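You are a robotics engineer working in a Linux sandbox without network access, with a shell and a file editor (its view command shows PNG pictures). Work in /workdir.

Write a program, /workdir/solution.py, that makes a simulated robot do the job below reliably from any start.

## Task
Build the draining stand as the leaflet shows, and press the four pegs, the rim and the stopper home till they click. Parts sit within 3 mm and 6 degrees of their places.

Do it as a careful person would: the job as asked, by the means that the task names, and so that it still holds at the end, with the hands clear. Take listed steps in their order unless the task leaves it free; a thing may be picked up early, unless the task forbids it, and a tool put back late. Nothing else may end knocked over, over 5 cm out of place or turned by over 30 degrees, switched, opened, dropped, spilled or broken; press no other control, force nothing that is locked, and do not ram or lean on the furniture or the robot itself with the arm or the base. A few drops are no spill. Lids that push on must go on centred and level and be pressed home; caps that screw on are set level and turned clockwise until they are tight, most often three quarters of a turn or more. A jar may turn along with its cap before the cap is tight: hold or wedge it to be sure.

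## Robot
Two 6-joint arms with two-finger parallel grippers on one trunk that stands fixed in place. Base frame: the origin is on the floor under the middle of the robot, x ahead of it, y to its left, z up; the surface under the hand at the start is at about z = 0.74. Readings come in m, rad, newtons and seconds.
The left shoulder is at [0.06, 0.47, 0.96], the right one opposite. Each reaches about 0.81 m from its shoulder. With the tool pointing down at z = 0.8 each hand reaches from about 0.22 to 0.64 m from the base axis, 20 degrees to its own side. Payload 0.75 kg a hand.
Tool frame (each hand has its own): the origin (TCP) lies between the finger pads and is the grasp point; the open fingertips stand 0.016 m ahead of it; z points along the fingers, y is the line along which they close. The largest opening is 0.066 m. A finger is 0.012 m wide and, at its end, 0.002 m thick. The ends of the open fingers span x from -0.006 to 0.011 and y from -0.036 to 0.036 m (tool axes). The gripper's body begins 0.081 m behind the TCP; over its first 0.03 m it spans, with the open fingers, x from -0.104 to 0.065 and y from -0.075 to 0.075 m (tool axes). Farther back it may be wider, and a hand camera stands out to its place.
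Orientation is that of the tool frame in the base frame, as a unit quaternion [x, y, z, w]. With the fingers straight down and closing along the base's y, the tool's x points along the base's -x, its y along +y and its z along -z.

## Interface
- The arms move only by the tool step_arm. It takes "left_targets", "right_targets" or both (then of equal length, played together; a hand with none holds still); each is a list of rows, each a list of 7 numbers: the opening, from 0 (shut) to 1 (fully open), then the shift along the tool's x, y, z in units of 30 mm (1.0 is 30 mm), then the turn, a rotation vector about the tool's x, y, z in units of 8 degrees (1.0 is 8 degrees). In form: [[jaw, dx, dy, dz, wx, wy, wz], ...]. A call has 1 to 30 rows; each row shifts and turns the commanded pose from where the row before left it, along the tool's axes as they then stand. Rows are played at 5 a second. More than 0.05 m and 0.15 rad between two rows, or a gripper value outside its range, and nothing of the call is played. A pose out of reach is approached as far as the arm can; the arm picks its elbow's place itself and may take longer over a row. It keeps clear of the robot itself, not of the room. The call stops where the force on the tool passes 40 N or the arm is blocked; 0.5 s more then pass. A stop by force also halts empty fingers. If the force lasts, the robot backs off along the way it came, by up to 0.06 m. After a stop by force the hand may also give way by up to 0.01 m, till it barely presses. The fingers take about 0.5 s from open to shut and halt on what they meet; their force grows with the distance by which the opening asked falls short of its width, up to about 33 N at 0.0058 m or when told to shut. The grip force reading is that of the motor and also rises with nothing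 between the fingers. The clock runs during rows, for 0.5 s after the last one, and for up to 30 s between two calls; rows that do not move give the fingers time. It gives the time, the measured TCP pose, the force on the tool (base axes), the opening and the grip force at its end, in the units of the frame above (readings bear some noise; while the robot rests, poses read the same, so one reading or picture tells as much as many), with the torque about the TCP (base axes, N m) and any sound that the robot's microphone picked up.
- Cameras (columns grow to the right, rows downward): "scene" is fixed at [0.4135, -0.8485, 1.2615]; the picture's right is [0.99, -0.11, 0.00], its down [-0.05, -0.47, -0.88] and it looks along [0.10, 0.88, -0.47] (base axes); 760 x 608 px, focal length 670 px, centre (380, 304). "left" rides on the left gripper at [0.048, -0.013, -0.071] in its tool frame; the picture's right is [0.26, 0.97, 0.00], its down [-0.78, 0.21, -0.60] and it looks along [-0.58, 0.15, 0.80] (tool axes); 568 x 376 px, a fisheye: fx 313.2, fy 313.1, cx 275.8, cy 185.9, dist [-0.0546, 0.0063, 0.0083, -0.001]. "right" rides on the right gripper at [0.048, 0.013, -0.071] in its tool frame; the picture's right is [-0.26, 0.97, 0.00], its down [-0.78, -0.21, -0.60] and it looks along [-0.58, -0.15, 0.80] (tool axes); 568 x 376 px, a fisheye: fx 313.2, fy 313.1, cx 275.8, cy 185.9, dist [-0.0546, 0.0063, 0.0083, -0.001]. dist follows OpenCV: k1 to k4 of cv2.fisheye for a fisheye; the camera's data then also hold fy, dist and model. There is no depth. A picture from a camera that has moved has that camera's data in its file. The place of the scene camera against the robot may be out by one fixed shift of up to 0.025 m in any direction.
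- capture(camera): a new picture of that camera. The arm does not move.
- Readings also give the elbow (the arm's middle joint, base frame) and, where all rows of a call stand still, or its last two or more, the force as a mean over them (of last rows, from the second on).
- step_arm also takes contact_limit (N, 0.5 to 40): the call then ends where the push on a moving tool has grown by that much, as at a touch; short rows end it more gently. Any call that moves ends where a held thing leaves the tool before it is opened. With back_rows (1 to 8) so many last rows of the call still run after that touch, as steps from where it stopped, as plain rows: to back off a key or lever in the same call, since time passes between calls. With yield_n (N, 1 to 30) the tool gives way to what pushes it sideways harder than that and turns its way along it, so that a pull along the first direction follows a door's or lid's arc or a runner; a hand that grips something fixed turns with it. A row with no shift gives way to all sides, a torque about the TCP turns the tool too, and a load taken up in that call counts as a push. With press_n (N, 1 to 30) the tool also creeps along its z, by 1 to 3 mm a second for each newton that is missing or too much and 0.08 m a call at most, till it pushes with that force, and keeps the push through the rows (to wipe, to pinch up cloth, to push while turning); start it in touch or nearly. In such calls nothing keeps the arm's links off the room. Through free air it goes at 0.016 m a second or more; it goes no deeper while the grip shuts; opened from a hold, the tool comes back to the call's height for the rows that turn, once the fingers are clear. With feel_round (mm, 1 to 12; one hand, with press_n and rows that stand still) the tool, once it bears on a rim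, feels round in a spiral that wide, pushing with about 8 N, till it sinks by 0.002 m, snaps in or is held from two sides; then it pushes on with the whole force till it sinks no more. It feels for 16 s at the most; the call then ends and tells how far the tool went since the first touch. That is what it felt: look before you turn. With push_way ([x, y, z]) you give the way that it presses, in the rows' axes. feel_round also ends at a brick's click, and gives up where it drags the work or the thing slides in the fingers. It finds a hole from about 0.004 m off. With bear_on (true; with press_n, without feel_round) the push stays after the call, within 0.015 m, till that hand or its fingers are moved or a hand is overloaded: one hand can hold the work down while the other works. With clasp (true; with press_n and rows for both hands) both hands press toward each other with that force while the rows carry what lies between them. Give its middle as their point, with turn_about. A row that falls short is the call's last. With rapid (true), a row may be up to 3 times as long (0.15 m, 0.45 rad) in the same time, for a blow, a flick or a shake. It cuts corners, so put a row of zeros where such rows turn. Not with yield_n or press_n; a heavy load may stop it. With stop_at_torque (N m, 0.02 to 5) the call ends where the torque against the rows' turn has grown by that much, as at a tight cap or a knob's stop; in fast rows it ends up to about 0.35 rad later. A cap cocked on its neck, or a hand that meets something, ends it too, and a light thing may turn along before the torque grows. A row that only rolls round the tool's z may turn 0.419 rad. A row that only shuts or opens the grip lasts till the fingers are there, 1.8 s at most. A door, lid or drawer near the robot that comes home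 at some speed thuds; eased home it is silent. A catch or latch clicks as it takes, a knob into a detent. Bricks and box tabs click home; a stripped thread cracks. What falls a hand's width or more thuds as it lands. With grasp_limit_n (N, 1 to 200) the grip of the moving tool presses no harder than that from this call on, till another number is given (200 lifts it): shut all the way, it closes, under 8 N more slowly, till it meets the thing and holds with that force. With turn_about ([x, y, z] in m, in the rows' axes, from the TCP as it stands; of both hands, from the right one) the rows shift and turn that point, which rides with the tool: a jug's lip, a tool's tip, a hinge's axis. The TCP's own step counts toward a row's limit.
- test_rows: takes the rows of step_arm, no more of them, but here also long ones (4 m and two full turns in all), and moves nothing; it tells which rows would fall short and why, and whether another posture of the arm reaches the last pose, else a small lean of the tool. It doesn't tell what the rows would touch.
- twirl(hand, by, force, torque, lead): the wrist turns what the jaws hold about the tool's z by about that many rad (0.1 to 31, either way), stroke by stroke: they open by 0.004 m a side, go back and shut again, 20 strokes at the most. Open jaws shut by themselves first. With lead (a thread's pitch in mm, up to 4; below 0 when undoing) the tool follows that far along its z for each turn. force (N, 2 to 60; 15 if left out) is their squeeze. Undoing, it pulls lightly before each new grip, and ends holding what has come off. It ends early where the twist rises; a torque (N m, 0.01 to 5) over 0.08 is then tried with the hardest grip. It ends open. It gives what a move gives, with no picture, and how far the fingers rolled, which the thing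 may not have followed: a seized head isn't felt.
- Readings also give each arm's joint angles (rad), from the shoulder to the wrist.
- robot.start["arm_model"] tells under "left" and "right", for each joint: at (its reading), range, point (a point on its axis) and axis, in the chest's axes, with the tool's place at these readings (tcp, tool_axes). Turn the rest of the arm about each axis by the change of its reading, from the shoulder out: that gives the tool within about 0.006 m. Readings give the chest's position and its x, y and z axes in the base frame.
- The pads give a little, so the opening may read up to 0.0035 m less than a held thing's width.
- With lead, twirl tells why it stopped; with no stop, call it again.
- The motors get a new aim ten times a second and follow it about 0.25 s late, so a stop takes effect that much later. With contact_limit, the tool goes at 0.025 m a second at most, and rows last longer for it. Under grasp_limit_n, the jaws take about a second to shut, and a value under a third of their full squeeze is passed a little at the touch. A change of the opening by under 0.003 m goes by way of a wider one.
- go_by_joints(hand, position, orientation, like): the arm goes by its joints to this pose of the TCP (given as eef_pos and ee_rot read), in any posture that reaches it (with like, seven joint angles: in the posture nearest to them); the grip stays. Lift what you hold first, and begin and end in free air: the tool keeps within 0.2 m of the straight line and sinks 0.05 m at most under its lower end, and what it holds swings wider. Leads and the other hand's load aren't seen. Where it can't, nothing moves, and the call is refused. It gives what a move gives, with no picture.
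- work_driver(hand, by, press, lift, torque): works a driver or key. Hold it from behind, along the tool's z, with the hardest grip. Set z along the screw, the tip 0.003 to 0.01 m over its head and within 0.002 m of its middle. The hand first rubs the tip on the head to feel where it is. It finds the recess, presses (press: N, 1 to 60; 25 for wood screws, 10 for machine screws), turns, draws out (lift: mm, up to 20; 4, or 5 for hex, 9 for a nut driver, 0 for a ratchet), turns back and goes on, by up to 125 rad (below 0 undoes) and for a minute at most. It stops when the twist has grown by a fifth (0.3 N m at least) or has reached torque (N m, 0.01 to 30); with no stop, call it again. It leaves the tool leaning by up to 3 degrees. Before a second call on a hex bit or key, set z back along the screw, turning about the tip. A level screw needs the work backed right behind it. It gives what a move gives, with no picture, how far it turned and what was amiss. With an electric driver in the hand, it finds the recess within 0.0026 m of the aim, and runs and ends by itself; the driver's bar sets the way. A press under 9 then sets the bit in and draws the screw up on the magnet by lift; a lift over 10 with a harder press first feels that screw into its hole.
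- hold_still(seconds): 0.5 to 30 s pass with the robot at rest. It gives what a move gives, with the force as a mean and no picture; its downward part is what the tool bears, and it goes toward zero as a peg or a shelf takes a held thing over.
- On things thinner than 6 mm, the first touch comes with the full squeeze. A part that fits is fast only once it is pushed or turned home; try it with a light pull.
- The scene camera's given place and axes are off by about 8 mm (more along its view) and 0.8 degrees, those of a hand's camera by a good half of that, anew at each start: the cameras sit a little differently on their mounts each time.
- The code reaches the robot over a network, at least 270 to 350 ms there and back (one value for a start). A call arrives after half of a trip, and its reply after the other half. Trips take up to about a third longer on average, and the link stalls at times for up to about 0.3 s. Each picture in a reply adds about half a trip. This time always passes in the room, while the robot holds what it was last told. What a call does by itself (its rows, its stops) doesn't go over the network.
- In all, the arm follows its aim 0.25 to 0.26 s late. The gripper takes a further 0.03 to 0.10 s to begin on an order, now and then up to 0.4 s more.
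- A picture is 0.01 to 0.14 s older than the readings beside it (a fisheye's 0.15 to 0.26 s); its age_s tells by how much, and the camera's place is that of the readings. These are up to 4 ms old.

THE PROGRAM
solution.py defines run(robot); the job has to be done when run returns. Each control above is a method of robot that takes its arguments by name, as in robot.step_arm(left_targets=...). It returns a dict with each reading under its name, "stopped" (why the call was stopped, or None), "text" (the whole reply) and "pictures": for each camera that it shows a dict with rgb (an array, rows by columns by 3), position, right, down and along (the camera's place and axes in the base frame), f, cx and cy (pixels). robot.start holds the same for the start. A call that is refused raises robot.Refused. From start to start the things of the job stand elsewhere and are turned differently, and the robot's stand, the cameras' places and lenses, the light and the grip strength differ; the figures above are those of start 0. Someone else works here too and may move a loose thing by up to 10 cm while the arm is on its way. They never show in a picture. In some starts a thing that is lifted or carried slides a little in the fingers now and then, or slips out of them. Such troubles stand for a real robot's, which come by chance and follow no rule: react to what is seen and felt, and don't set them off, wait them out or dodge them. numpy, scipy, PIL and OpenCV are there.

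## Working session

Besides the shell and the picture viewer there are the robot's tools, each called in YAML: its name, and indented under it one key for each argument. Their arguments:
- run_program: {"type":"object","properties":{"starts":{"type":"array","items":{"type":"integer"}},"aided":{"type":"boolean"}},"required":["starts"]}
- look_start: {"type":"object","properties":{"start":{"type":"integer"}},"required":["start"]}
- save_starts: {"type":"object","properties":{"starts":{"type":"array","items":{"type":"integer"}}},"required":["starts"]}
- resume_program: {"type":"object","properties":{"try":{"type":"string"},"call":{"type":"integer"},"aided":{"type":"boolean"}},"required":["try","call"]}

Start 0 reads:
time_s: 0.0
left_eef_pos: [0.4184, 0.2369, 0.9964]
left_ee_rot: [0.001, 1.0, 0.004, -0.004]
left_contact_force: [0.1, 0.8, -0.8]
left_torque: [-0.04, -0.07, -0.01]
left_finger_gap: 0.0661
left_grasp_force: 0.0
left_joint angles: [0.578, 0.253, 0.0, 1.45, 0.0, 1.452, 0.576]
left_elbow: [0.1742, 0.3967, 1.2346]
right_eef_pos: [0.3334, -0.1182, 1.0212]
right_ee_rot: [0.001, 1.0, -0.005, -0.003]
right_contact_force: [-0.4, 0.0, -0.4]
right_torque: [-0.02, 0.02, 0.04]
right_finger_gap: 0.0658
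right_grasp_force: 0.1
right_joint angles: [0.911, 0.309, 0.0, 1.283, 0.0, 1.56, 0.911]
right_elbow: [0.1527, -0.3536, 1.2287]
chest position: [-0.0001, -0.0, 0.96]
chest axes: [[1.0, 0.0, 0.0], [0.0, 1.0, 0.0], [0.0, 0.0, 1.0]]
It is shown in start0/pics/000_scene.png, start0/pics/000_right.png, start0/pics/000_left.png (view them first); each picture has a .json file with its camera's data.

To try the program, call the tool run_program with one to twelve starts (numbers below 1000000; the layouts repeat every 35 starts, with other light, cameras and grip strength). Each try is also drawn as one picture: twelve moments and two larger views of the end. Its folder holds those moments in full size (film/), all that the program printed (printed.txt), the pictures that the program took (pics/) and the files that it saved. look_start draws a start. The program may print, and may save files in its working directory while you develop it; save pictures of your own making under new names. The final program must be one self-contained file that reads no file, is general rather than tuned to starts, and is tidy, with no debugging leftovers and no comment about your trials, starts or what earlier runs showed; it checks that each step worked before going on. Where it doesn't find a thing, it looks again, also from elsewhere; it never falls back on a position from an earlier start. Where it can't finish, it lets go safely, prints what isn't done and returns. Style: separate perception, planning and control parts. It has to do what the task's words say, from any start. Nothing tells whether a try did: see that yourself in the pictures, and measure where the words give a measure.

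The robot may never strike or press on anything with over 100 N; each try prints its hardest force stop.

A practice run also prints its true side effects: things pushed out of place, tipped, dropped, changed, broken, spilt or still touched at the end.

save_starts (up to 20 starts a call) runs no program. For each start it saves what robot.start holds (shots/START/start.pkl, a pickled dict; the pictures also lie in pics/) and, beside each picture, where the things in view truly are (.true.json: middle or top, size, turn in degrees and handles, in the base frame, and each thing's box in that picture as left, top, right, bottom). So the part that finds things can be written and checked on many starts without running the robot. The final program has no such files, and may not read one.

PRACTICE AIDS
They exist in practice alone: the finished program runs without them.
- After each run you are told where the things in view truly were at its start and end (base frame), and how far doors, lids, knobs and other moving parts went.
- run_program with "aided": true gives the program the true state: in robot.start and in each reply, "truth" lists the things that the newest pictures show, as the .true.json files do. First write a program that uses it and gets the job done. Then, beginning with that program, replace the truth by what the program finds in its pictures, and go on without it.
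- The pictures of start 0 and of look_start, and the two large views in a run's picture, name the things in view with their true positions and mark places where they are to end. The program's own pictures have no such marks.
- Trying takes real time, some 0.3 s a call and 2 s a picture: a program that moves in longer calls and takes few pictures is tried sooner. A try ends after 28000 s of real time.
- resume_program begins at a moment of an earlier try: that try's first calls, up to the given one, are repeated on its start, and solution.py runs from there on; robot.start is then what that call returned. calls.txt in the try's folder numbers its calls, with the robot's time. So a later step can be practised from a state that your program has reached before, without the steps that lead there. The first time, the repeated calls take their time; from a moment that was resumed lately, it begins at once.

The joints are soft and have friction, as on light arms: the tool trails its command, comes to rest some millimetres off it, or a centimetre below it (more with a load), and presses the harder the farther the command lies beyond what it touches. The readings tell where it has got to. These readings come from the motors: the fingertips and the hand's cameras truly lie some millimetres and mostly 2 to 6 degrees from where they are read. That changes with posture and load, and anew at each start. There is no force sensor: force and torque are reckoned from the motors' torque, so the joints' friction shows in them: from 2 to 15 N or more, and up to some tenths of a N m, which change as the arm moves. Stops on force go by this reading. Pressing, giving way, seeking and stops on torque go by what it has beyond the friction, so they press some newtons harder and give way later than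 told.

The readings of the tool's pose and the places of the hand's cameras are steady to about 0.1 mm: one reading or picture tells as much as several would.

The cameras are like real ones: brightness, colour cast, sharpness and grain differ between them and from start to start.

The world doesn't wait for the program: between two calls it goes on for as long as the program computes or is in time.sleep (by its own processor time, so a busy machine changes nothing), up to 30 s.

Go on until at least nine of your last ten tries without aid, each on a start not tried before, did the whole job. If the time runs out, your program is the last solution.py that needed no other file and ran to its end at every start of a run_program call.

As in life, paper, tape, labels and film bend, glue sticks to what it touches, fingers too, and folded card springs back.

```bash
cd /workdir; ls -laR . | head -50; cat start0/pics/*.json; nproc; free -g; python3 -V; python3 -c "import cv2, numpy, scipy; print(cv2.__version__, numpy.__version__, scipy.__version__)"; pip list 2>/dev/null
```

```text
.:
total 16
drwxr-xr-x  4 agent agent 4096 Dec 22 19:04 .
drwxr-xr-x 22 root  root  4096 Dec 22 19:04 ..
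drwxr-xr-x  2 agent agent 4096 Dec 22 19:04 pics
drwxr-xr-x  3 agent agent 4096 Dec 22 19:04 start0

./pics:
total 8
drwxr-xr-x 2 agent agent 4096 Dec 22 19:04 .
drwxr-xr-x 4 agent agent 4096 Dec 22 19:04 ..

./start0:
total 12
drwxr-xr-x 3 agent agent 4096 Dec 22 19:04 .
drwxr-xr-x 4 agent agent 4096 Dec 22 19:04 ..
drwxr-xr-x 2 agent agent 4096 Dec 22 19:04 pics

./start0/pics:
total 1164
drwxr-xr-x 2 agent agent   4096 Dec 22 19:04 .
drwxr-xr-x 3 agent agent   4096 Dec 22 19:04 ..
-rw-r--r-- 1 agent agent    272 Jan  1  1970 000_left.json
-rw-r--r-- 1 agent agent 298206 Jan  1  1970 000_left.png
-rw-r--r-- 1 agent agent    271 Jan  1  1970 000_right.json
-rw-r--r-- 1 agent agent 304402 Jan  1  1970 000_right.png
-rw-r--r-- 1 agent agent    198 Jan  1  1970 000_scene.json
-rw-r--r-- 1 agent agent 562425 Jan  1  1970 000_scene.png
{"position": [0.3714, 0.223, 1.0677], "right": [-0.2554, 0.9668, 0.0099], "down": [0.782, 0.2005, 0.5901], "along": [0.5685, 0.1584, -0.8073], "f": 313.2, "cx": 275.8, "cy": 185.9, "fy": 313.1, "dist": [-0.0546, 0.0063, 0.0083, -0.001], "model": "fisheye", "age_s": 0.229}{"position": [0.2856, -0.1042, 1.092], "right": [0.2564, 0.9665, -0.011], "down": [0.7795, -0.2, 0.5936], "along": [0.5715, -0.1607, -0.8047], "f": 313.2, "cx": 275.8, "cy": 185.9, "fy": 313.1, "dist": [-0.0546, 0.0063, 0.0083, -0.001], "model": "fisheye", "age_s": 0.17}{"position": [0.4135, -0.8485, 1.2615], "right": [0.9935, -0.1136, 0.0], "down": [-0.0533, -0.4664, -0.883], "along": [0.1003, 0.8773, -0.4694], "f": 670.5, "cx": 380.0, "cy": 304.0, "age_s": 0.111}2
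               total        used        free      shared  buff/cache   available
Mem:               3           0           3           0           0           3
Swap:              0           0           0
Python 3.13.15
4.12.0 2.3.5 1.16.1
```

View /workdir/start0/pics/000_scene.png

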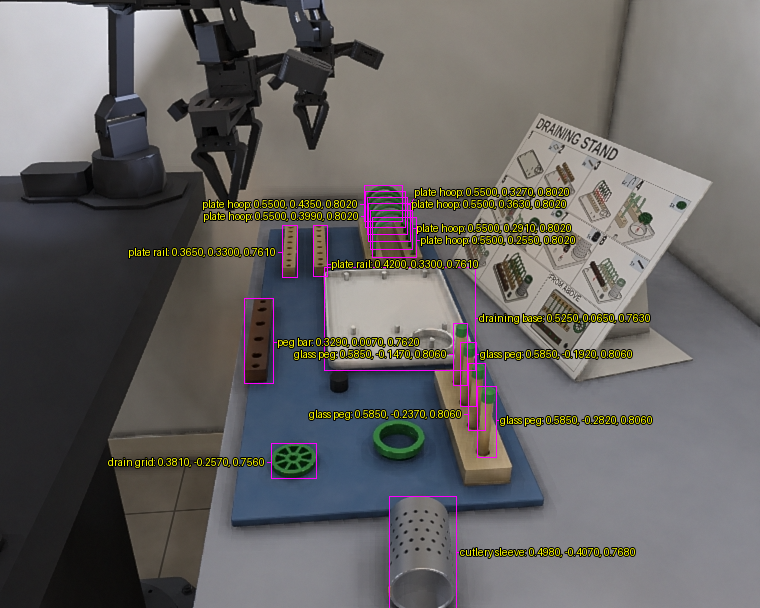

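View /workdir/start0/pics/000_right.png

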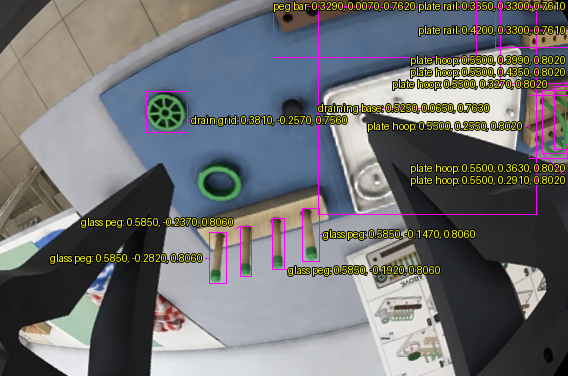

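View /workdir/start0/pics/000_left.png

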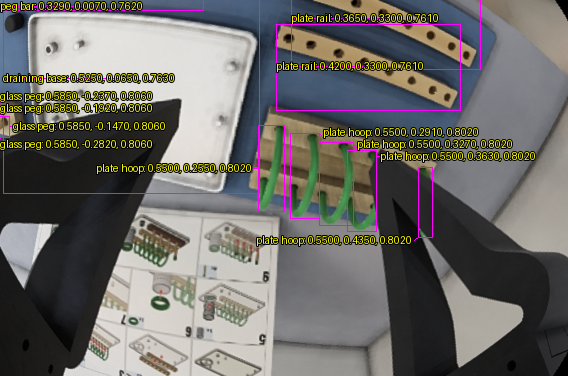

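save_starts:
  starts: [0,1,2,3,4,5,6,7,8,9,10,11,12,13,14,15,16,17,18,19]

```text
shots/0: start.pkl, pics/000_scene.true.json, pics/000_right.true.json, pics/000_left.true.json
shots/1: start.pkl, pics/000_scene.true.json, pics/000_right.true.json, pics/000_left.true.json
shots/2: start.pkl, pics/000_scene.true.json, pics/000_right.true.json, pics/000_left.true.json
shots/3: start.pkl, pics/000_scene.true.json, pics/000_right.true.json, pics/000_left.true.json
shots/4: start.pkl, pics/000_scene.true.json, pics/000_right.true.json, pics/000_left.true.json
shots/5: start.pkl, pics/000_scene.true.json, pics/000_right.true.json, pics/000_left.true.json
shots/6: start.pkl, pics/000_scene.true.json, pics/000_right.true.json, pics/000_left.true.json
shots/7: start.pkl, pics/000_scene.true.json, pics/000_right.true.json, pics/000_left.true.json
shots/8: start.pkl, pics/000_scene.true.json, pics/000_right.true.json, pics/000_left.true.json
shots/9: start.pkl, pics/000_scene.true.json, pics/000_right.true.json, pics/000_left.true.json
shots/10: start.pkl, pics/000_scene.true.json, pics/000_right.true.json, pics/000_left.true.json
shots/11: start.pkl, pics/000_scene.true.json, pics/000_right.true.json, pics/000_left.true.json
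shots/12: start.pkl, pics/000_scene.true.json, pics/000_right.true.json, pics/000_left.true.json
shots/13: start.pkl, pics/000_scene.true.json, pics/000_right.true.json, pics/000_left.true.json
shots/14: start.pkl, pics/000_scene.true.json, pics/000_right.true.json, pics/000_left.true.json
shots/15: start.pkl, pics/000_scene.true.json, pics/000_right.true.json, pics/000_left.true.json
shots/16: start.pkl, pics/000_scene.true.json, pics/000_right.true.json, pics/000_left.true.json
shots/17: start.pkl, pics/000_scene.true.json, pics/000_right.true.json, pics/000_left.true.json
shots/18: start.pkl, pics/000_scene.true.json, pics/000_right.true.json, pics/000_left.true.json
shots/19: start.pkl, pics/000_scene.true.json, pics/000_right.true.json, pics/000_left.true.json
```

look_start:
  start: 1

```text
time_s: 0.0
left_eef_pos: [0.3558, 0.2199, 1.0081]
left_ee_rot: [0.0, 1.0, 0.003, -0.004]
left_contact_force: [-0.4, -0.1, 0.2]
left_torque: [0.02, 0.04, -0.01]
left_finger_gap: 0.066
left_grasp_force: 0.0
left_joint angles: [0.702, 0.112, 0.0, 1.604, 0.0, 1.435, 0.702]
left_elbow: [0.1315, 0.4094, 1.2485]
right_eef_pos: [0.3443, -0.6973, 1.0403]
right_ee_rot: [-0.001, 1.0, 0.011, -0.016]
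right_contact_force: [0.0, -0.2, 0.7]
right_torque: [0.04, -0.02, -0.03]
right_finger_gap: 0.0657
right_grasp_force: 0.1
right_joint angles: [-0.674, 0.042, 0.0, 1.587, -0.003, 1.552, -0.675]
right_elbow: [0.1165, -0.5163, 1.2586]
chest position: [-0.0, -0.0001, 0.9601]
chest axes: [[1.0, 0.0004, 0.0], [-0.0004, 1.0, 0.0], [0.0, 0.0, 1.0]]
pictures: runs/002_start1/pics/000_scene.png, runs/002_start1/pics/000_right.png, runs/002_start1/pics/000_left.png
```

```bash
cd /workdir; ls -R shots/0; cat shots/0/pics/000_scene.true.json; echo; python3 -c "
import pickle
d=pickle.load(open('shots/0/start.pkl','rb'))
for k,v in d.items():
    if k=='pictures':
        for c,p in v.items(): print(c,{a:(b.shape if a=='rgb' else b) for a,b in p.items()})
    else: print(k,repr(v))
"
```

```text
shots/0:
pics
start.pkl

shots/0/pics:
000_left.json
000_left.png
000_left.true.json
000_right.json
000_right.png
000_right.true.json
000_scene.json
000_scene.png
000_scene.true.json
{"time_s": 0.0, "things": [{"name": "draining base", "centre": [0.525, 0.065, 0.763], "size": [0.29, 0.2, 0.022], "yaw": -90.0, "tilt": 0, "foot_top_z": [0.752, 0.774], "box": [324, 267, 475, 370]}, {"name": "plate rail", "centre": [0.365, 0.33, 0.761], "size": [0.204, 0.022, 0.018], "yaw": -90.0, "tilt": 0, "foot_top_z": [0.752, 0.77], "box": [282, 225, 297, 277]}, {"name": "plate rail", "centre": [0.42, 0.33, 0.761], "size": [0.204, 0.022, 0.018], "yaw": -90.0, "tilt": 0, "foot_top_z": [0.752, 0.77], "box": [313, 225, 327, 276]}, {"name": "peg bar", "centre": [0.329, 0.007, 0.762], "size": [0.204, 0.028, 0.02], "yaw": -90.0, "tilt": 0, "foot_top_z": [0.752, 0.772], "box": [244, 298, 273, 383]}, {"name": "plate hoop", "centre": [0.55, 0.435, 0.802], "size": [0.008, 0.08, 0.092], "yaw": -90.0, "tilt": 0, "foot_top_z":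 [0.756, 0.848], "box": [364, 185, 402, 221]}, {"name": "plate hoop", "centre": [0.55, 0.399, 0.802], "size": [0.008, 0.08, 0.092], "yaw": -90.0, "tilt": 0, "foot_top_z": [0.756, 0.848], "box": [365, 191, 405, 227]}, {"name": "plate hoop", "centre": [0.55, 0.363, 0.802], "size": [0.008, 0.08, 0.092], "yaw": -90.0, "tilt": 0, "foot_top_z": [0.756, 0.848], "box": [367, 197, 407, 234]}, {"name": "plate hoop", "centre": [0.55, 0.327, 0.802], "size": [0.008, 0.08, 0.092], "yaw": -90.0, "tilt": 0, "foot_top_z": [0.756, 0.848], "box": [368, 203, 410, 241]}, {"name": "plate hoop", "centre": [0.55, 0.291, 0.802], "size": [0.008, 0.08, 0.092], "yaw": -90.0, "tilt": 0, "foot_top_z": [0.756, 0.848], "box": [370, 210, 412, 249]}, {"name": "plate hoop", "centre": [0.55, 0.255, 0.802], "size": [0.008, 0.08, 0.092], "yaw": -90.0, "tilt": 0, "foot_top_z": [0.756, 0.848], "box": [372, 217, 416, 257]}, {"name": "drain grid", "centre": [0.381, -0.257, 0.756], "size": [0.049, 0.049, 0.008], "yaw": -68.0, "tilt": 0, "foot_top_z": [0.752, 0.76], "box": [271, 443, 316, 478]}, {"name": "cutlery sleeve", "centre": [0.498, -0.407, 0.768], "size": [0.057, 0.057, 0.085], "yaw": 174.0, "tilt": 90, "foot_top_z": [0.728, 0.807], "box": [389, 496, 456, 608]}, {"name": "glass peg", "centre": [0.585, -0.147, 0.806], "size": [0.014, 0.014, 0.1], "yaw": -90.0, "tilt": 0, "foot_top_z": [0.756, 0.856], "box": [453, 323, 467, 385]}, {"name": "glass peg", "centre": [0.585, -0.192, 0.806], "size": [0.014, 0.014, 0.1], "yaw": -90.0, "tilt": 0, "foot_top_z": [0.756, 0.856], "box": [460, 342, 476, 406]}, {"name": "glass peg", "centre": [0.585, -0.237, 0.806], "size": [0.014, 0.014, 0.1], "yaw": -90.0, "tilt": 0, "foot_top_z": [0.756, 0.856], "box": [468, 363, 485, 430]}, {"name": "glass peg", "centre": [0.585, -0.282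, 0.806], "size": [0.014, 0.014, 0.1], "yaw": -90.0, "tilt": 0, "foot_top_z": [0.756, 0.856], "box": [477, 386, 496, 457]}]}
stopped None
text 'time_s: 0.0\nleft_eef_pos: [0.4184, 0.2369, 0.9964]\nleft_ee_rot: [0.001, 1.0, 0.004, -0.004]\nleft_contact_force: [0.1, 0.8, -0.8]\nleft_torque: [-0.04, -0.07, -0.01]\nleft_finger_gap: 0.0661\nleft_grasp_force: 0.0\nleft_joint angles: [0.578, 0.253, 0.0, 1.45, 0.0, 1.452, 0.576]\nleft_elbow: [0.1742, 0.3967, 1.2346]\nright_eef_pos: [0.3334, -0.1182, 1.0212]\nright_ee_rot: [0.001, 1.0, -0.005, -0.003]\nright_contact_force: [-0.4, 0.0, -0.4]\nright_torque: [-0.02, 0.02, 0.04]\nright_finger_gap: 0.0658\nright_grasp_force: 0.1\nright_joint angles: [0.911, 0.309, 0.0, 1.283, 0.0, 1.56, 0.911]\nright_elbow: [0.1527, -0.3536, 1.2287]\nchest position: [-0.0001, -0.0, 0.96]\nchest axes: [[1.0, 0.0, 0.0], [0.0, 1.0, 0.0], [0.0, 0.0, 1.0]]'
time_s 0.0
left_eef_pos [0.4184, 0.2369, 0.9964]
left_ee_rot [0.001, 1.0, 0.004, -0.004]
left_contact_force [0.1, 0.8, -0.8]
left_torque [-0.04, -0.07, -0.01]
left_finger_gap 0.0661
left_grasp_force 0.0
left_joint angles [0.578, 0.253, 0.0, 1.45, 0.0, 1.452, 0.576]
left_elbow [0.1742, 0.3967, 1.2346]
right_eef_pos [0.3334, -0.1182, 1.0212]
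right_ee_rot [0.001, 1.0, -0.005, -0.003]
right_contact_force [-0.4, 0.0, -0.4]
right_torque [-0.02, 0.02, 0.04]
right_finger_gap 0.0658
right_grasp_force 0.1
right_joint angles [0.911, 0.309, 0.0, 1.283, 0.0, 1.56, 0.911]
right_elbow [0.1527, -0.3536, 1.2287]
chest position [-0.0001, -0.0, 0.96]
chest axes [[1.0, 0.0, 0.0], [0.0, 1.0, 0.0], [0.0, 0.0, 1.0]]
scene {'position': array([ 0.4135, -0.8485,  1.2615]), 'right': array([ 0.9935, -0.1136,  0.    ]), 'down': array([-0.0533, -0.4664, -0.883 ]), 'along': array([ 0.1003,  0.8773, -0.4694]), 'f': 670.5, 'cx': 380.0, 'cy': 304.0, 'age_s': 0.111, 'rgb': (608, 760, 3)}
right {'position': array([ 0.2856, -0.1042,  1.092 ]), 'right': array([ 0.2564,  0.9665, -0.011 ]), 'down': array([ 0.7795, -0.2   ,  0.5936]), 'along': array([ 0.5715, -0.1607, -0.8047]), 'f': 313.2, 'cx': 275.8, 'cy': 185.9, 'fy': 313.1, 'dist': array([-0.0546,  0.0063,  0.0083, -0.001 ]), 'model': 'fisheye', 'age_s': 0.17, 'rgb': (376, 568, 3)}
left {'position': array([0.3714, 0.223 , 1.0677]), 'right': array([-0.2554,  0.9668,  0.0099]), 'down': array([0.782 , 0.2005, 0.5901]), 'along': array([ 0.5685,  0.1584, -0.8073]), 'f': 313.2, 'cx': 275.8, 'cy': 185.9, 'fy': 313.1, 'dist': array([-0.0546,  0.0063,  0.0083, -0.001 ]), 'model': 'fisheye', 'age_s': 0.229, 'rgb': (376, 568, 3)}
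arm_model {'left': {'at': [0.57701, 0.25272, 0.0, 1.4495, -0.00017, 1.45176, 0.57526], 'range': [[-3.05433, 3.05433], [-1.81514, 1.22173], [0.0, 0.0], [0.03491, 3.10669], [-3.05433, 3.05433], [-1.8326, 2.19911], [-3.05433, 3.05433]], 'point': [[0.06, 0.47, -0.048], [0.06, 0.47, 0.0], [0.06, 0.47, 0.0], [0.1712, 0.3976, 0.2756], [0.3374, 0.2894, 0.2493], [0.4205, 0.2354, 0.2362], [0.4194, 0.2361, 0.1315]], 'axis': [[0.0, 0.0, -1.0], [0.5456, 0.8381, 0.0], [0.0, 0.0, 0.0], [0.5456, 0.8381, 0.0], [-0.8308, 0.5409, 0.1311], [0.5456, 0.838, 0.0003], [0.0104, -0.0071, 0.9999]], 'slides': [False, False, False, False, False, False, False], 'tcp': [0.4185, 0.2368, 0.0365], 'tool_axes': [[-1.0, 0.001, 0.0096], [0.0011, 1.0, 0.007], [-0.0096, 0.0071, -0.9999]]}, 'right': {'at': [0.91036, 0.30962, 0.0, 1.28317, -0.0007, 1.5605, 0.91071], 'range': [[-3.05433, 3.05433], [-1.81514, 1.22173], [0.0, 0.0], [0.03491, 3.10669], [-3.05433, 3.05433], [-1.8326, 2.19911], [-3.05433, 3.05433]], 'point': [[0.06, -0.47, -0.0481], [0.06, -0.47, 0.0], [0.06, -0.47, 0.0], [0.1509, -0.353, 0.2676], [0.2735, -0.1951, 0.2632], [0.3348, -0.1162, 0.261], [0.3342, -0.1172, 0.1563]], 'axis': [[0.0, 0.0, 1.0], [-0.7897, 0.6134, 0.0], [0.0, 0.0, 0.0], [-0.7897, 0.6134, 0.0], [0.6133, 0.7896, -0.022], [-0.7898, 0.6134, -0.0007], [-0.0067, -0.0097, -0.9999]], 'slides': [False, False, False, False, False, False, False], 'tcp': [0.3336, -0.1181, 0.0613], 'tool_axes': [[-1.0, 0.0012, 0.0058], [0.0011, 1.0, -0.0097], [-0.0059, -0.0097, -0.9999]]}}
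```

View /workdir/runs/002_start1/pics/000_scene.png

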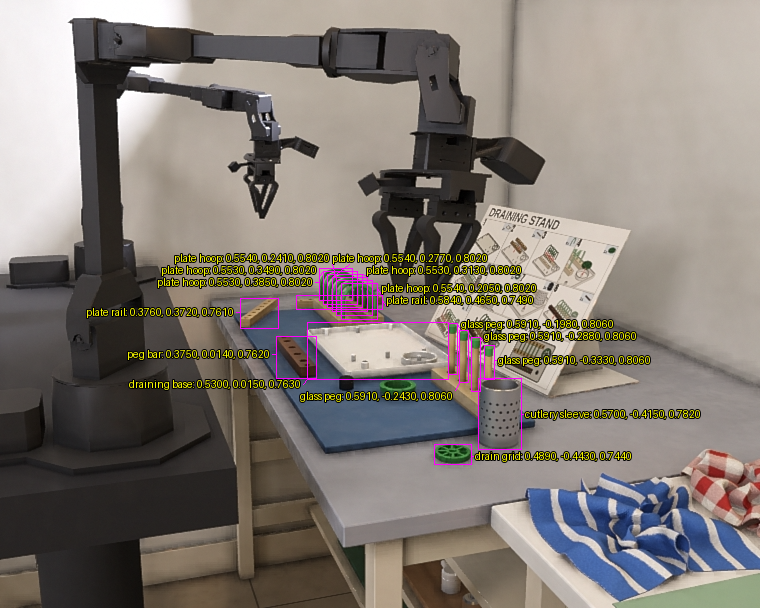

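save_starts:
  starts: [20,21,22,23,24,25,26,27,28,29,30,31,32,33,34]

```text
shots/20: start.pkl, pics/000_scene.true.json, pics/000_right.true.json, pics/000_left.true.json
shots/21: start.pkl, pics/000_scene.true.json, pics/000_right.true.json, pics/000_left.true.json
shots/22: start.pkl, pics/000_scene.true.json, pics/000_right.true.json, pics/000_left.true.json
shots/23: start.pkl, pics/000_scene.true.json, pics/000_right.true.json, pics/000_left.true.json
shots/24: start.pkl, pics/000_scene.true.json, pics/000_right.true.json, pics/000_left.true.json
shots/25: start.pkl, pics/000_scene.true.json, pics/000_right.true.json, pics/000_left.true.json
shots/26: start.pkl, pics/000_scene.true.json, pics/000_right.true.json, pics/000_left.true.json
shots/27: start.pkl, pics/000_scene.true.json, pics/000_right.true.json, pics/000_left.true.json
shots/28: start.pkl, pics/000_scene.true.json, pics/000_right.true.json, pics/000_left.true.json
shots/29: start.pkl, pics/000_scene.true.json, pics/000_right.true.json, pics/000_left.true.json
shots/30: start.pkl, pics/000_scene.true.json, pics/000_right.true.json, pics/000_left.true.json
shots/31: start.pkl, pics/000_scene.true.json, pics/000_right.true.json, pics/000_left.true.json
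shots/32: start.pkl, pics/000_scene.true.json, pics/000_right.true.json, pics/000_left.true.json
shots/33: start.pkl, pics/000_scene.true.json, pics/000_right.true.json, pics/000_left.true.json
shots/34: start.pkl, pics/000_scene.true.json, pics/000_right.true.json, pics/000_left.true.json
```

```bash
cd /workdir; mkdir -p v; cat > mont.py <<'E'
import pickle, numpy as np, cv2, sys
def load(s): return pickle.load(open(f'shots/{s}/start.pkl','rb'))
for k in range(0,35,6):
    ims=[]
    for s in range(k,k+6):
        try: im=load(s)['pictures']['scene']['rgb'][:,:,::-1].copy()
        except: im=np.zeros((608,760,3),np.uint8)
        cv2.putText(im,str(s),(10,40),0,1.2,(0,0,255),2); ims.append(im)
    m=np.vstack([np.hstack(ims[:3]),np.hstack(ims[3:])])
    cv2.imwrite(f'v/m{k}.png',m)
E
python3 mont.py
```

```text
(no output)
```

View /workdir/v/m0.png

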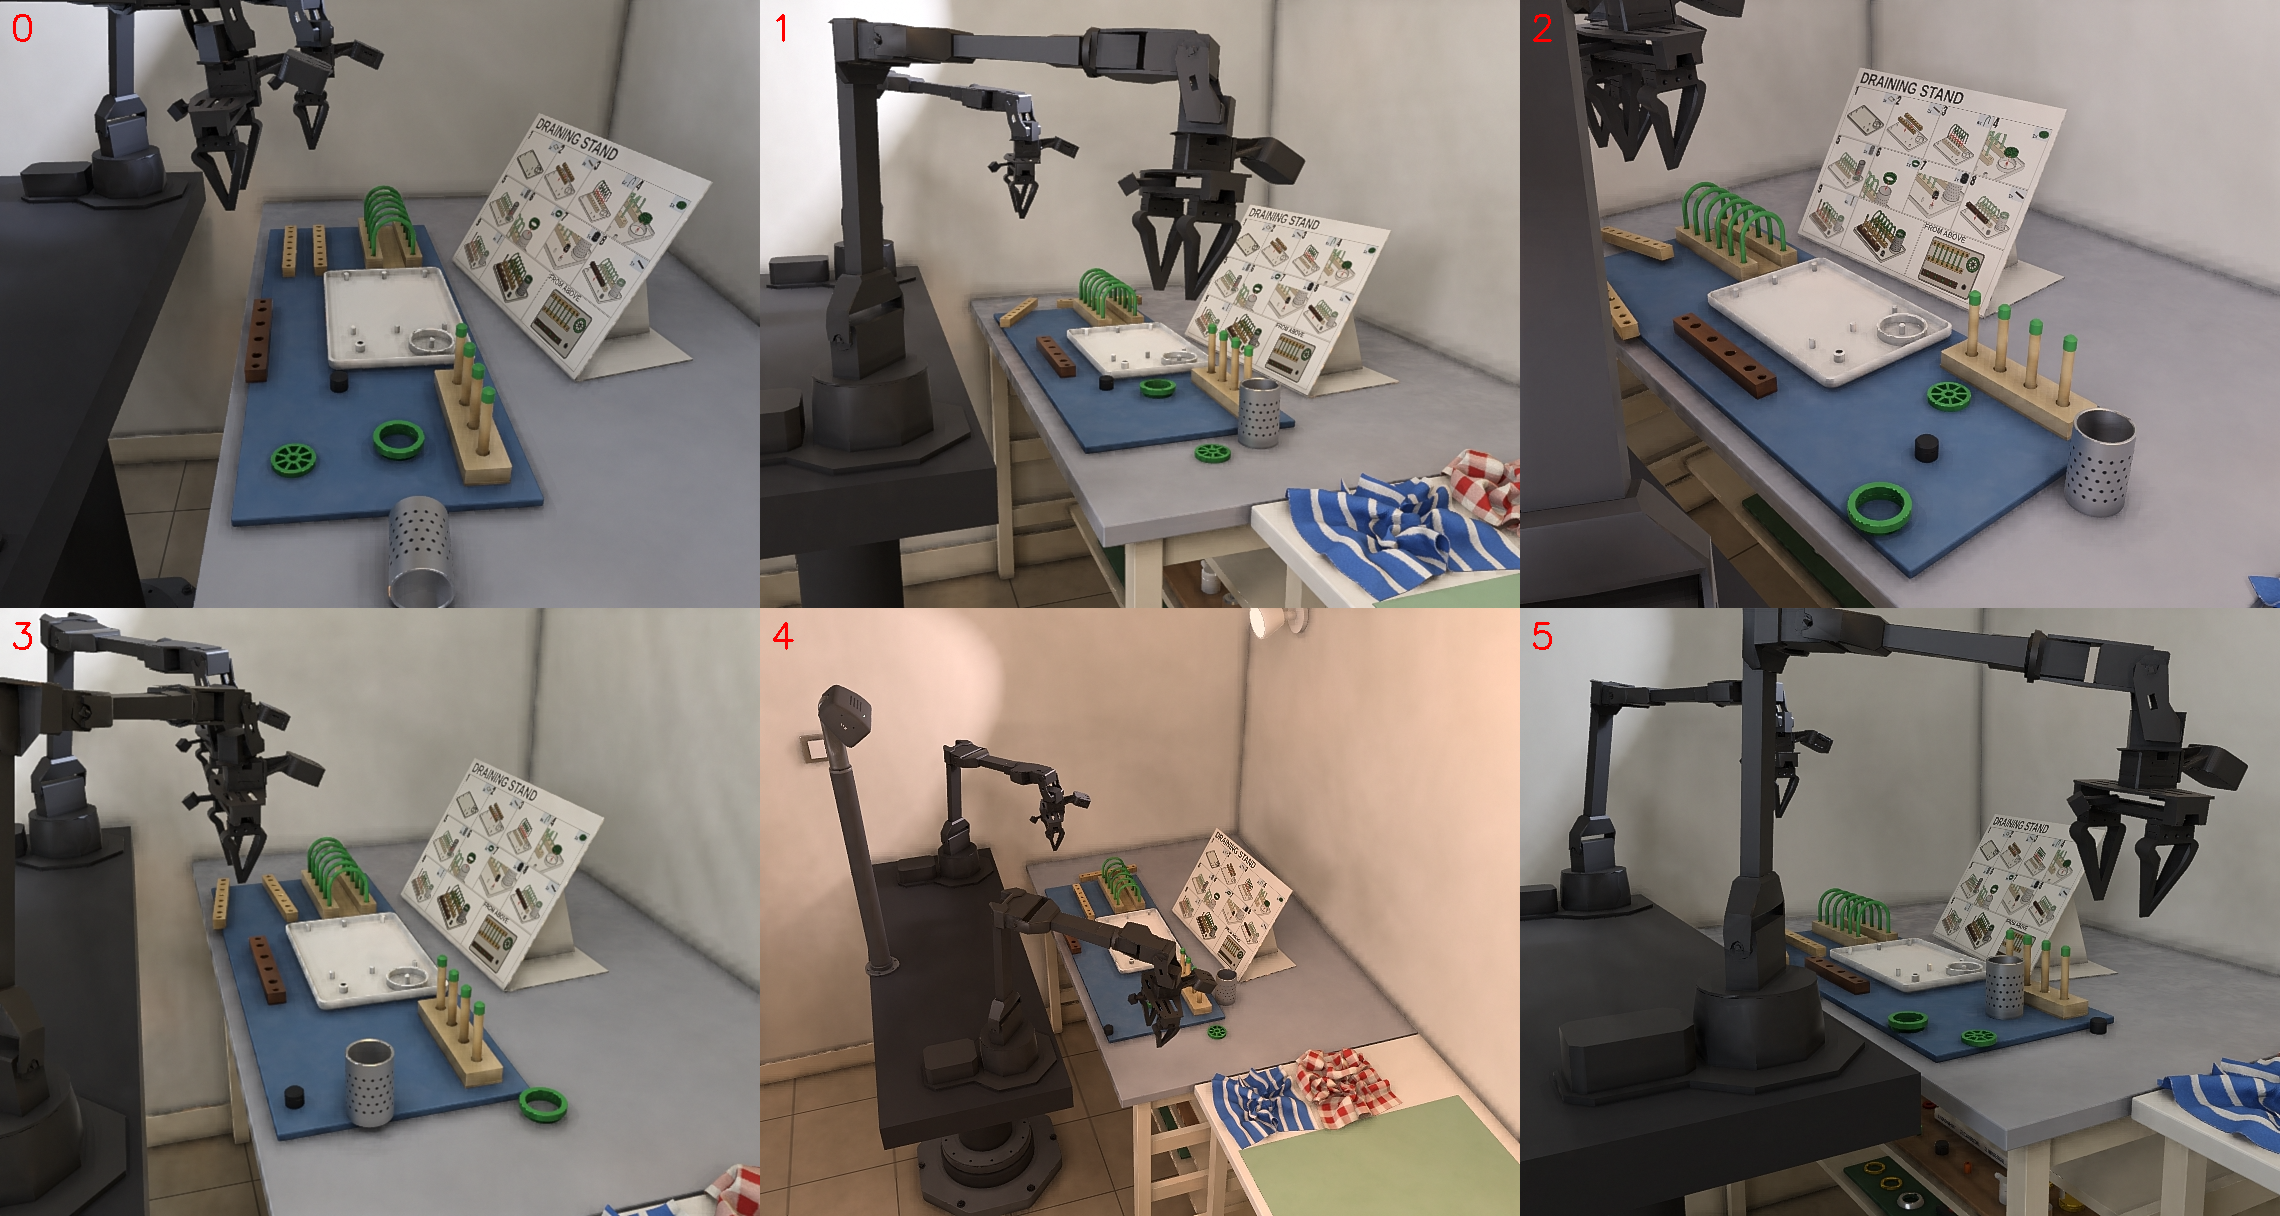

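View /workdir/v/m6.png

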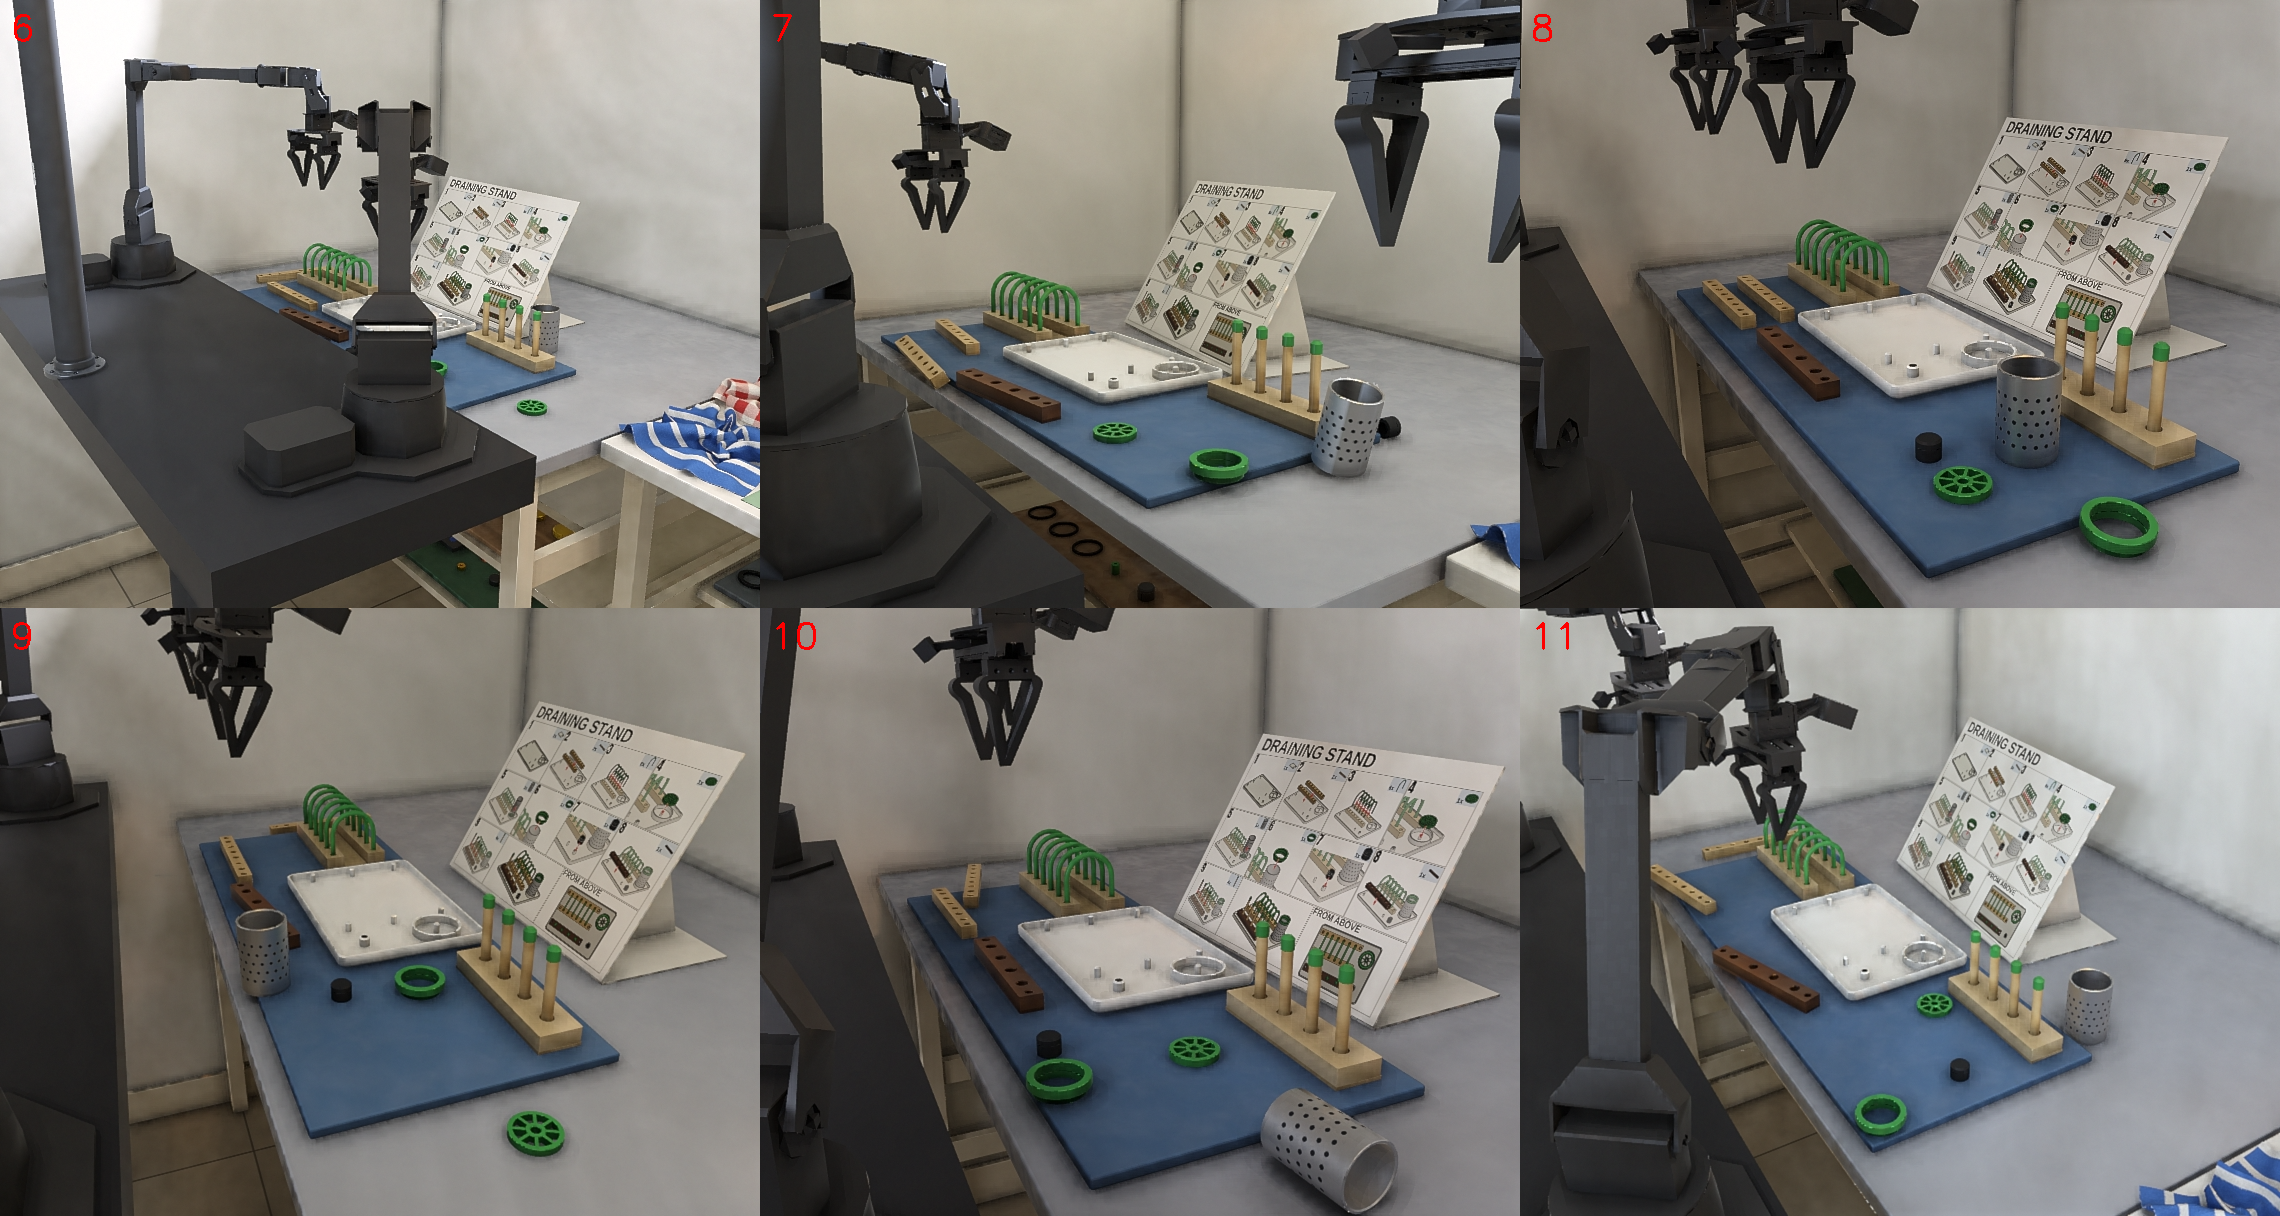

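```bash
cd /workdir; cat > tr.py <<'E'
import json,glob,pickle
for s in range(35):
    th={}
    for c in ['scene','left','right']:
        for t in json.load(open(f'shots/{s}/pics/000_{c}.true.json'))['things']:
            th[(t['name'],tuple(t['centre']))]=t
    d=pickle.load(open(f'shots/{s}/start.pkl','rb'))
    out=[]
    seen=set()
    for (n,c),t in th.items():
        if n in('plate hoop','glass peg'):
            if n in seen: continue
            seen.add(n)
        out.append(f"{n.split()[-1]} {c[0]*1000:.0f},{c[1]*1000:.0f},{c[2]*1000:.0f} y{t['yaw']:.0f}"+(f" T{t['tilt']}" if t['tilt'] else ''))
    print(s,' | '.join(out))
E
python3 tr.py
```

```text
0 base 525,65,763 y-90 | rail 365,330,761 y-90 | rail 420,330,761 y-90 | bar 329,7,762 y-90 | hoop 550,435,802 y-90 | grid 381,-257,756 y-68 | sleeve 498,-407,768 y174 T90 | peg 585,-147,806 y-90
1 base 530,15,763 y-90 | rail 584,465,749 y175 | rail 376,372,761 y62 | bar 375,14,762 y-90 | hoop 553,385,802 y-90 | grid 489,-443,744 y70 | sleeve 570,-415,782 y83 | peg 591,-198,806 y-90
2 base 525,15,763 y-90 | rail 322,240,761 y82 | rail 437,420,760 y96 T6 | bar 370,15,762 y-90 | hoop 550,385,802 y-90 | grid 520,-226,756 y6 | sleeve 523,-423,782 y57 | peg 585,-197,806 y-90
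3 base 525,15,763 y-90 | rail 331,311,761 y-99 | rail 439,307,761 y94 | bar 370,15,762 y-90 | hoop 550,385,802 y-90 | grid 457,-296,756 y-17 | sleeve 433,-374,794 y-14 | peg 585,-197,806 y-90
4 base 525,15,763 y-90 | rail 551,455,749 y3 | rail 420,280,761 y-90 | bar 331,116,762 y-88 | hoop 550,385,802 y-90 | grid 597,-430,744 y-68 | sleeve 671,-305,782 y-178 | peg 585,-197,806 y-90
5 base 529,20,763 y-89 | rail 357,247,761 y-106 | rail 420,283,761 y-89 | bar 374,17,762 y-89 | hoop 548,390,802 y-89 | grid 412,-366,756 y-1 | sleeve 512,-288,794 y6 | peg 593,-192,806 y-89
6 base 471,112,763 y-90 | rail 482,574,749 y-8 | rail 365,376,761 y-90 | bar 304,170,762 y-83 | hoop 494,482,802 y-90 | grid 416,-352,744 y-38 | sleeve 633,-156,782 y163 | peg 532,-100,806 y-90
7 base 575,15,763 y-90 | rail 362,193,758 y-95 T29 | rail 461,303,761 y83 | bar 388,-43,762 y-83 | hoop 600,385,802 y-90 | grid 434,-228,756 y-41 | sleeve 594,-419,788 y105 T13 | peg 635,-197,806 y-90
8 base 525,15,763 y-90 | rail 365,280,761 y-90 | rail 420,280,761 y-90 | bar 370,15,762 y-90 | hoop 550,385,802 y-90 | grid 398,-308,756 y3 | sleeve 481,-283,794 y14 | peg 585,-197,806 y-90
9 base 525,15,763 y-90 | rail 365,280,761 y-90 | rail 560,446,749 y-178 | bar 366,47,762 y-81 | hoop 550,385,802 y-90 | grid 505,-447,744 y-163 | sleeve 335,-129,794 y-120 | peg 585,-197,806 y-90
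10 base 478,111,763 y-89 | rail 314,374,761 y-89 | rail 373,505,761 y-105 | bar 323,109,762 y-89 | hoop 497,481,802 y-89 | grid 437,-153,756 y-76 | sleeve 445,-350,768 y9 T90 | peg 541,-100,806 y-89
11 base 525,15,763 y-90 | rail 520,472,749 y178 | rail 329,330,761 y102 | bar 344,-17,762 y-71 | hoop 550,385,802 y-90 | grid 522,-195,756 y-94 | sleeve 673,-333,782 y109 | peg 585,-197,806 y-90
12 base 525,15,763 y-90 | rail 463,450,749 y176 | rail 420,280,761 y-90 | bar 370,15,762 y-90 | hoop 550,385,802 y-90 | grid 499,-176,756 y-23 | sleeve 384,-458,768 y177 T90 | peg 585,-197,806 y-90
13 base 522,33,763 y-90 | rail 479,477,749 y-15 | rail 339,397,761 y91 | bar 355,97,762 y-89 | hoop 544,403,802 y-90 | grid 709,-307,744 y36 | sleeve 486,-342,794 y-111 | peg 583,-179,806 y-90
14 base 521,35,763 y-91 | rail 339,373,761 y70 | rail 441,325,761 y-102 | bar 382,7,762 y-96 | hoop 551,405,802 y-91 | grid 412,-303,756 y5 | sleeve 431,-228,794 y13 | peg 578,-178,806 y-91
15 base 575,115,763 y-90 | rail 415,380,761 y-90 | rail 470,380,761 y-90 | bar 420,115,762 y-90 | hoop 600,485,802 y-90 | grid 395,-105,756 y59 | sleeve 540,-161,794 y-11 | peg 635,-97,806 y-90
16 base 525,15,763 y-90 | rail 351,301,761 y-110 | rail 445,437,759 y-103 T6 | bar 334,-19,762 y-100 | hoop 550,385,802 y-90 | grid 494,-348,756 y109 | sleeve 590,-429,782 y-91 | peg 585,-197,806 y-90
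17 base 519,7,763 y-89 | rail 356,271,761 y-89 | rail 411,271,761 y-89 | bar 364,6,762 y-89 | hoop 540,378,802 y-89 | grid 760,-293,744 y61 | sleeve 487,-357,794 y-134 | peg 581,-205,806 y-89
18 base 530,126,763 y-89 | rail 352,305,761 y107 | rail 443,444,761 y-93 | bar 346,61,762 y100 | hoop 547,496,802 y-89 | grid 413,-130,756 y83 | sleeve 514,-336,768 y-4 T90 | peg 594,-86,806 y-89
19 base 575,15,763 y-90 | rail 415,280,761 y-90 | rail 499,341,761 y-84 | bar 404,-27,762 y85 | hoop 600,385,802 y-90 | grid 584,-438,744 y-2 | sleeve 521,-290,794 y3 | peg 635,-197,806 y-90
20 base 525,65,763 y-90 | rail 364,206,761 y-89 | rail 481,495,749 y-7 | bar 350,-33,762 y-100 | hoop 550,435,802 y-90 | grid 318,-187,756 y-118 T31 | sleeve 446,-140,794 y178 | peg 585,-147,806 y-90
21 base 475,15,763 y-90 | rail 333,291,761 y97 | rail 403,279,761 y80 | bar 286,6,762 y-99 | hoop 500,385,802 y-90 | grid 460,-225,756 y72 | sleeve 458,-314,794 y-94 | peg 535,-197,806 y-90
22 base 525,15,763 y-90 | rail 365,280,761 y-90 | rail 455,278,761 y84 | bar 374,-4,762 y-78 | hoop 550,385,802 y-90 | grid 453,-197,756 y47 | sleeve 668,-315,782 y-19 | peg 585,-198,806 y-90
23 base 526,49,763 y-90 | rail 344,404,761 y-80 | rail 419,313,761 y-90 | bar 371,48,762 y-90 | hoop 548,419,802 y-90 | grid 703,-228,744 y145 | sleeve 512,-197,794 y-78 | peg 588,-163,806 y-90
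24 base 525,15,763 y-90 | rail 378,341,761 y71 | rail 617,455,749 y-178 | bar 370,15,762 y-90 | hoop 550,385,802 y-90 | grid 738,-403,744 y176 | sleeve 437,-464,768 y-176 T90 | peg 585,-197,806 y-90
25 base 525,15,763 y-90 | rail 340,315,761 y-108 | rail 421,319,761 y91 | bar 329,-80,762 y88 | hoop 550,385,802 y-90 | grid 713,-242,744 y-99 | sleeve 587,-431,782 y101 | peg 585,-197,806 y-90
26 base 525,15,763 y-90 | rail 343,314,761 y91 | rail 464,288,761 y88 | bar 370,15,762 y-90 | hoop 550,385,802 y-90 | grid 431,-402,751 y-140 T17 | sleeve 471,-284,794 y-5 | peg 585,-197,806 y-90
27 base 578,18,763 y-89 | rail 411,278,761 y-89 | rail 512,335,761 y97 | bar 382,-21,762 y82 | hoop 593,388,802 y-89 | grid 439,-170,756 y-9 | sleeve 680,-413,788 y-176 T13 | peg 644,-193,806 y-89
28 base 575,65,763 y-90 | rail 362,387,758 y95 T29 | rail 470,330,761 y-90 | bar 420,65,762 y-90 | hoop 600,435,802 y-90 | grid 392,-332,756 y29 | sleeve 538,-208,794 y-124 | peg 635,-147,806 y-90
29 base 541,-3,763 y96 | rail 368,337,761 y-85 | rail 603,456,749 y-12 | bar 370,15,762 y-90 | hoop 550,385,802 y-90 | grid 510,-399,751 y8 T19 | sleeve 490,-320,794 y-90 | peg 585,-197,806 y-90
30 base 525,15,763 y-90 | rail 431,361,761 y99 | rail 573,450,749 y-171 | bar 349,-12,762 y-67 | hoop 550,385,802 y-90 | grid 391,-328,756 y-1 | sleeve 469,-364,794 y-173 | peg 585,-197,806 y-90
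31 base 475,115,763 y-90 | rail 315,380,761 y-90 | rail 368,472,761 y97 | bar 271,75,762 y92 | hoop 500,485,802 y-90 | grid 685,-210,744 y4 | sleeve 383,-282,794 y-125 | peg 535,-97,806 y-90
32 base 520,18,763 y-90 | rail 362,320,761 y-96 | rail 438,450,758 y76 T5 | bar 365,17,762 y-90 | hoop 543,389,802 y-90 | grid 444,-214,756 y-92 | sleeve 473,-415,788 y-173 T13 | peg 581,-194,806 y-90
33 base 517,13,763 y-90 | rail 449,427,749 y-1 | rail 318,213,761 y89 | bar 350,-40,762 y-93 | hoop 541,383,802 y-90 | grid 497,-237,756 y49 | sleeve 666,-273,788 y60 T14 | peg 578,-200,806 y-90
34 base 525,15,763 y-90 | rail 334,291,761 y81 | rail 446,378,761 y84 | bar 359,-52,762 y-102 | hoop 550,385,802 y-90 | grid 668,-313,744 y-114 | sleeve 317,-442,768 y175 T90 | peg 585,-197,806 y-90
```

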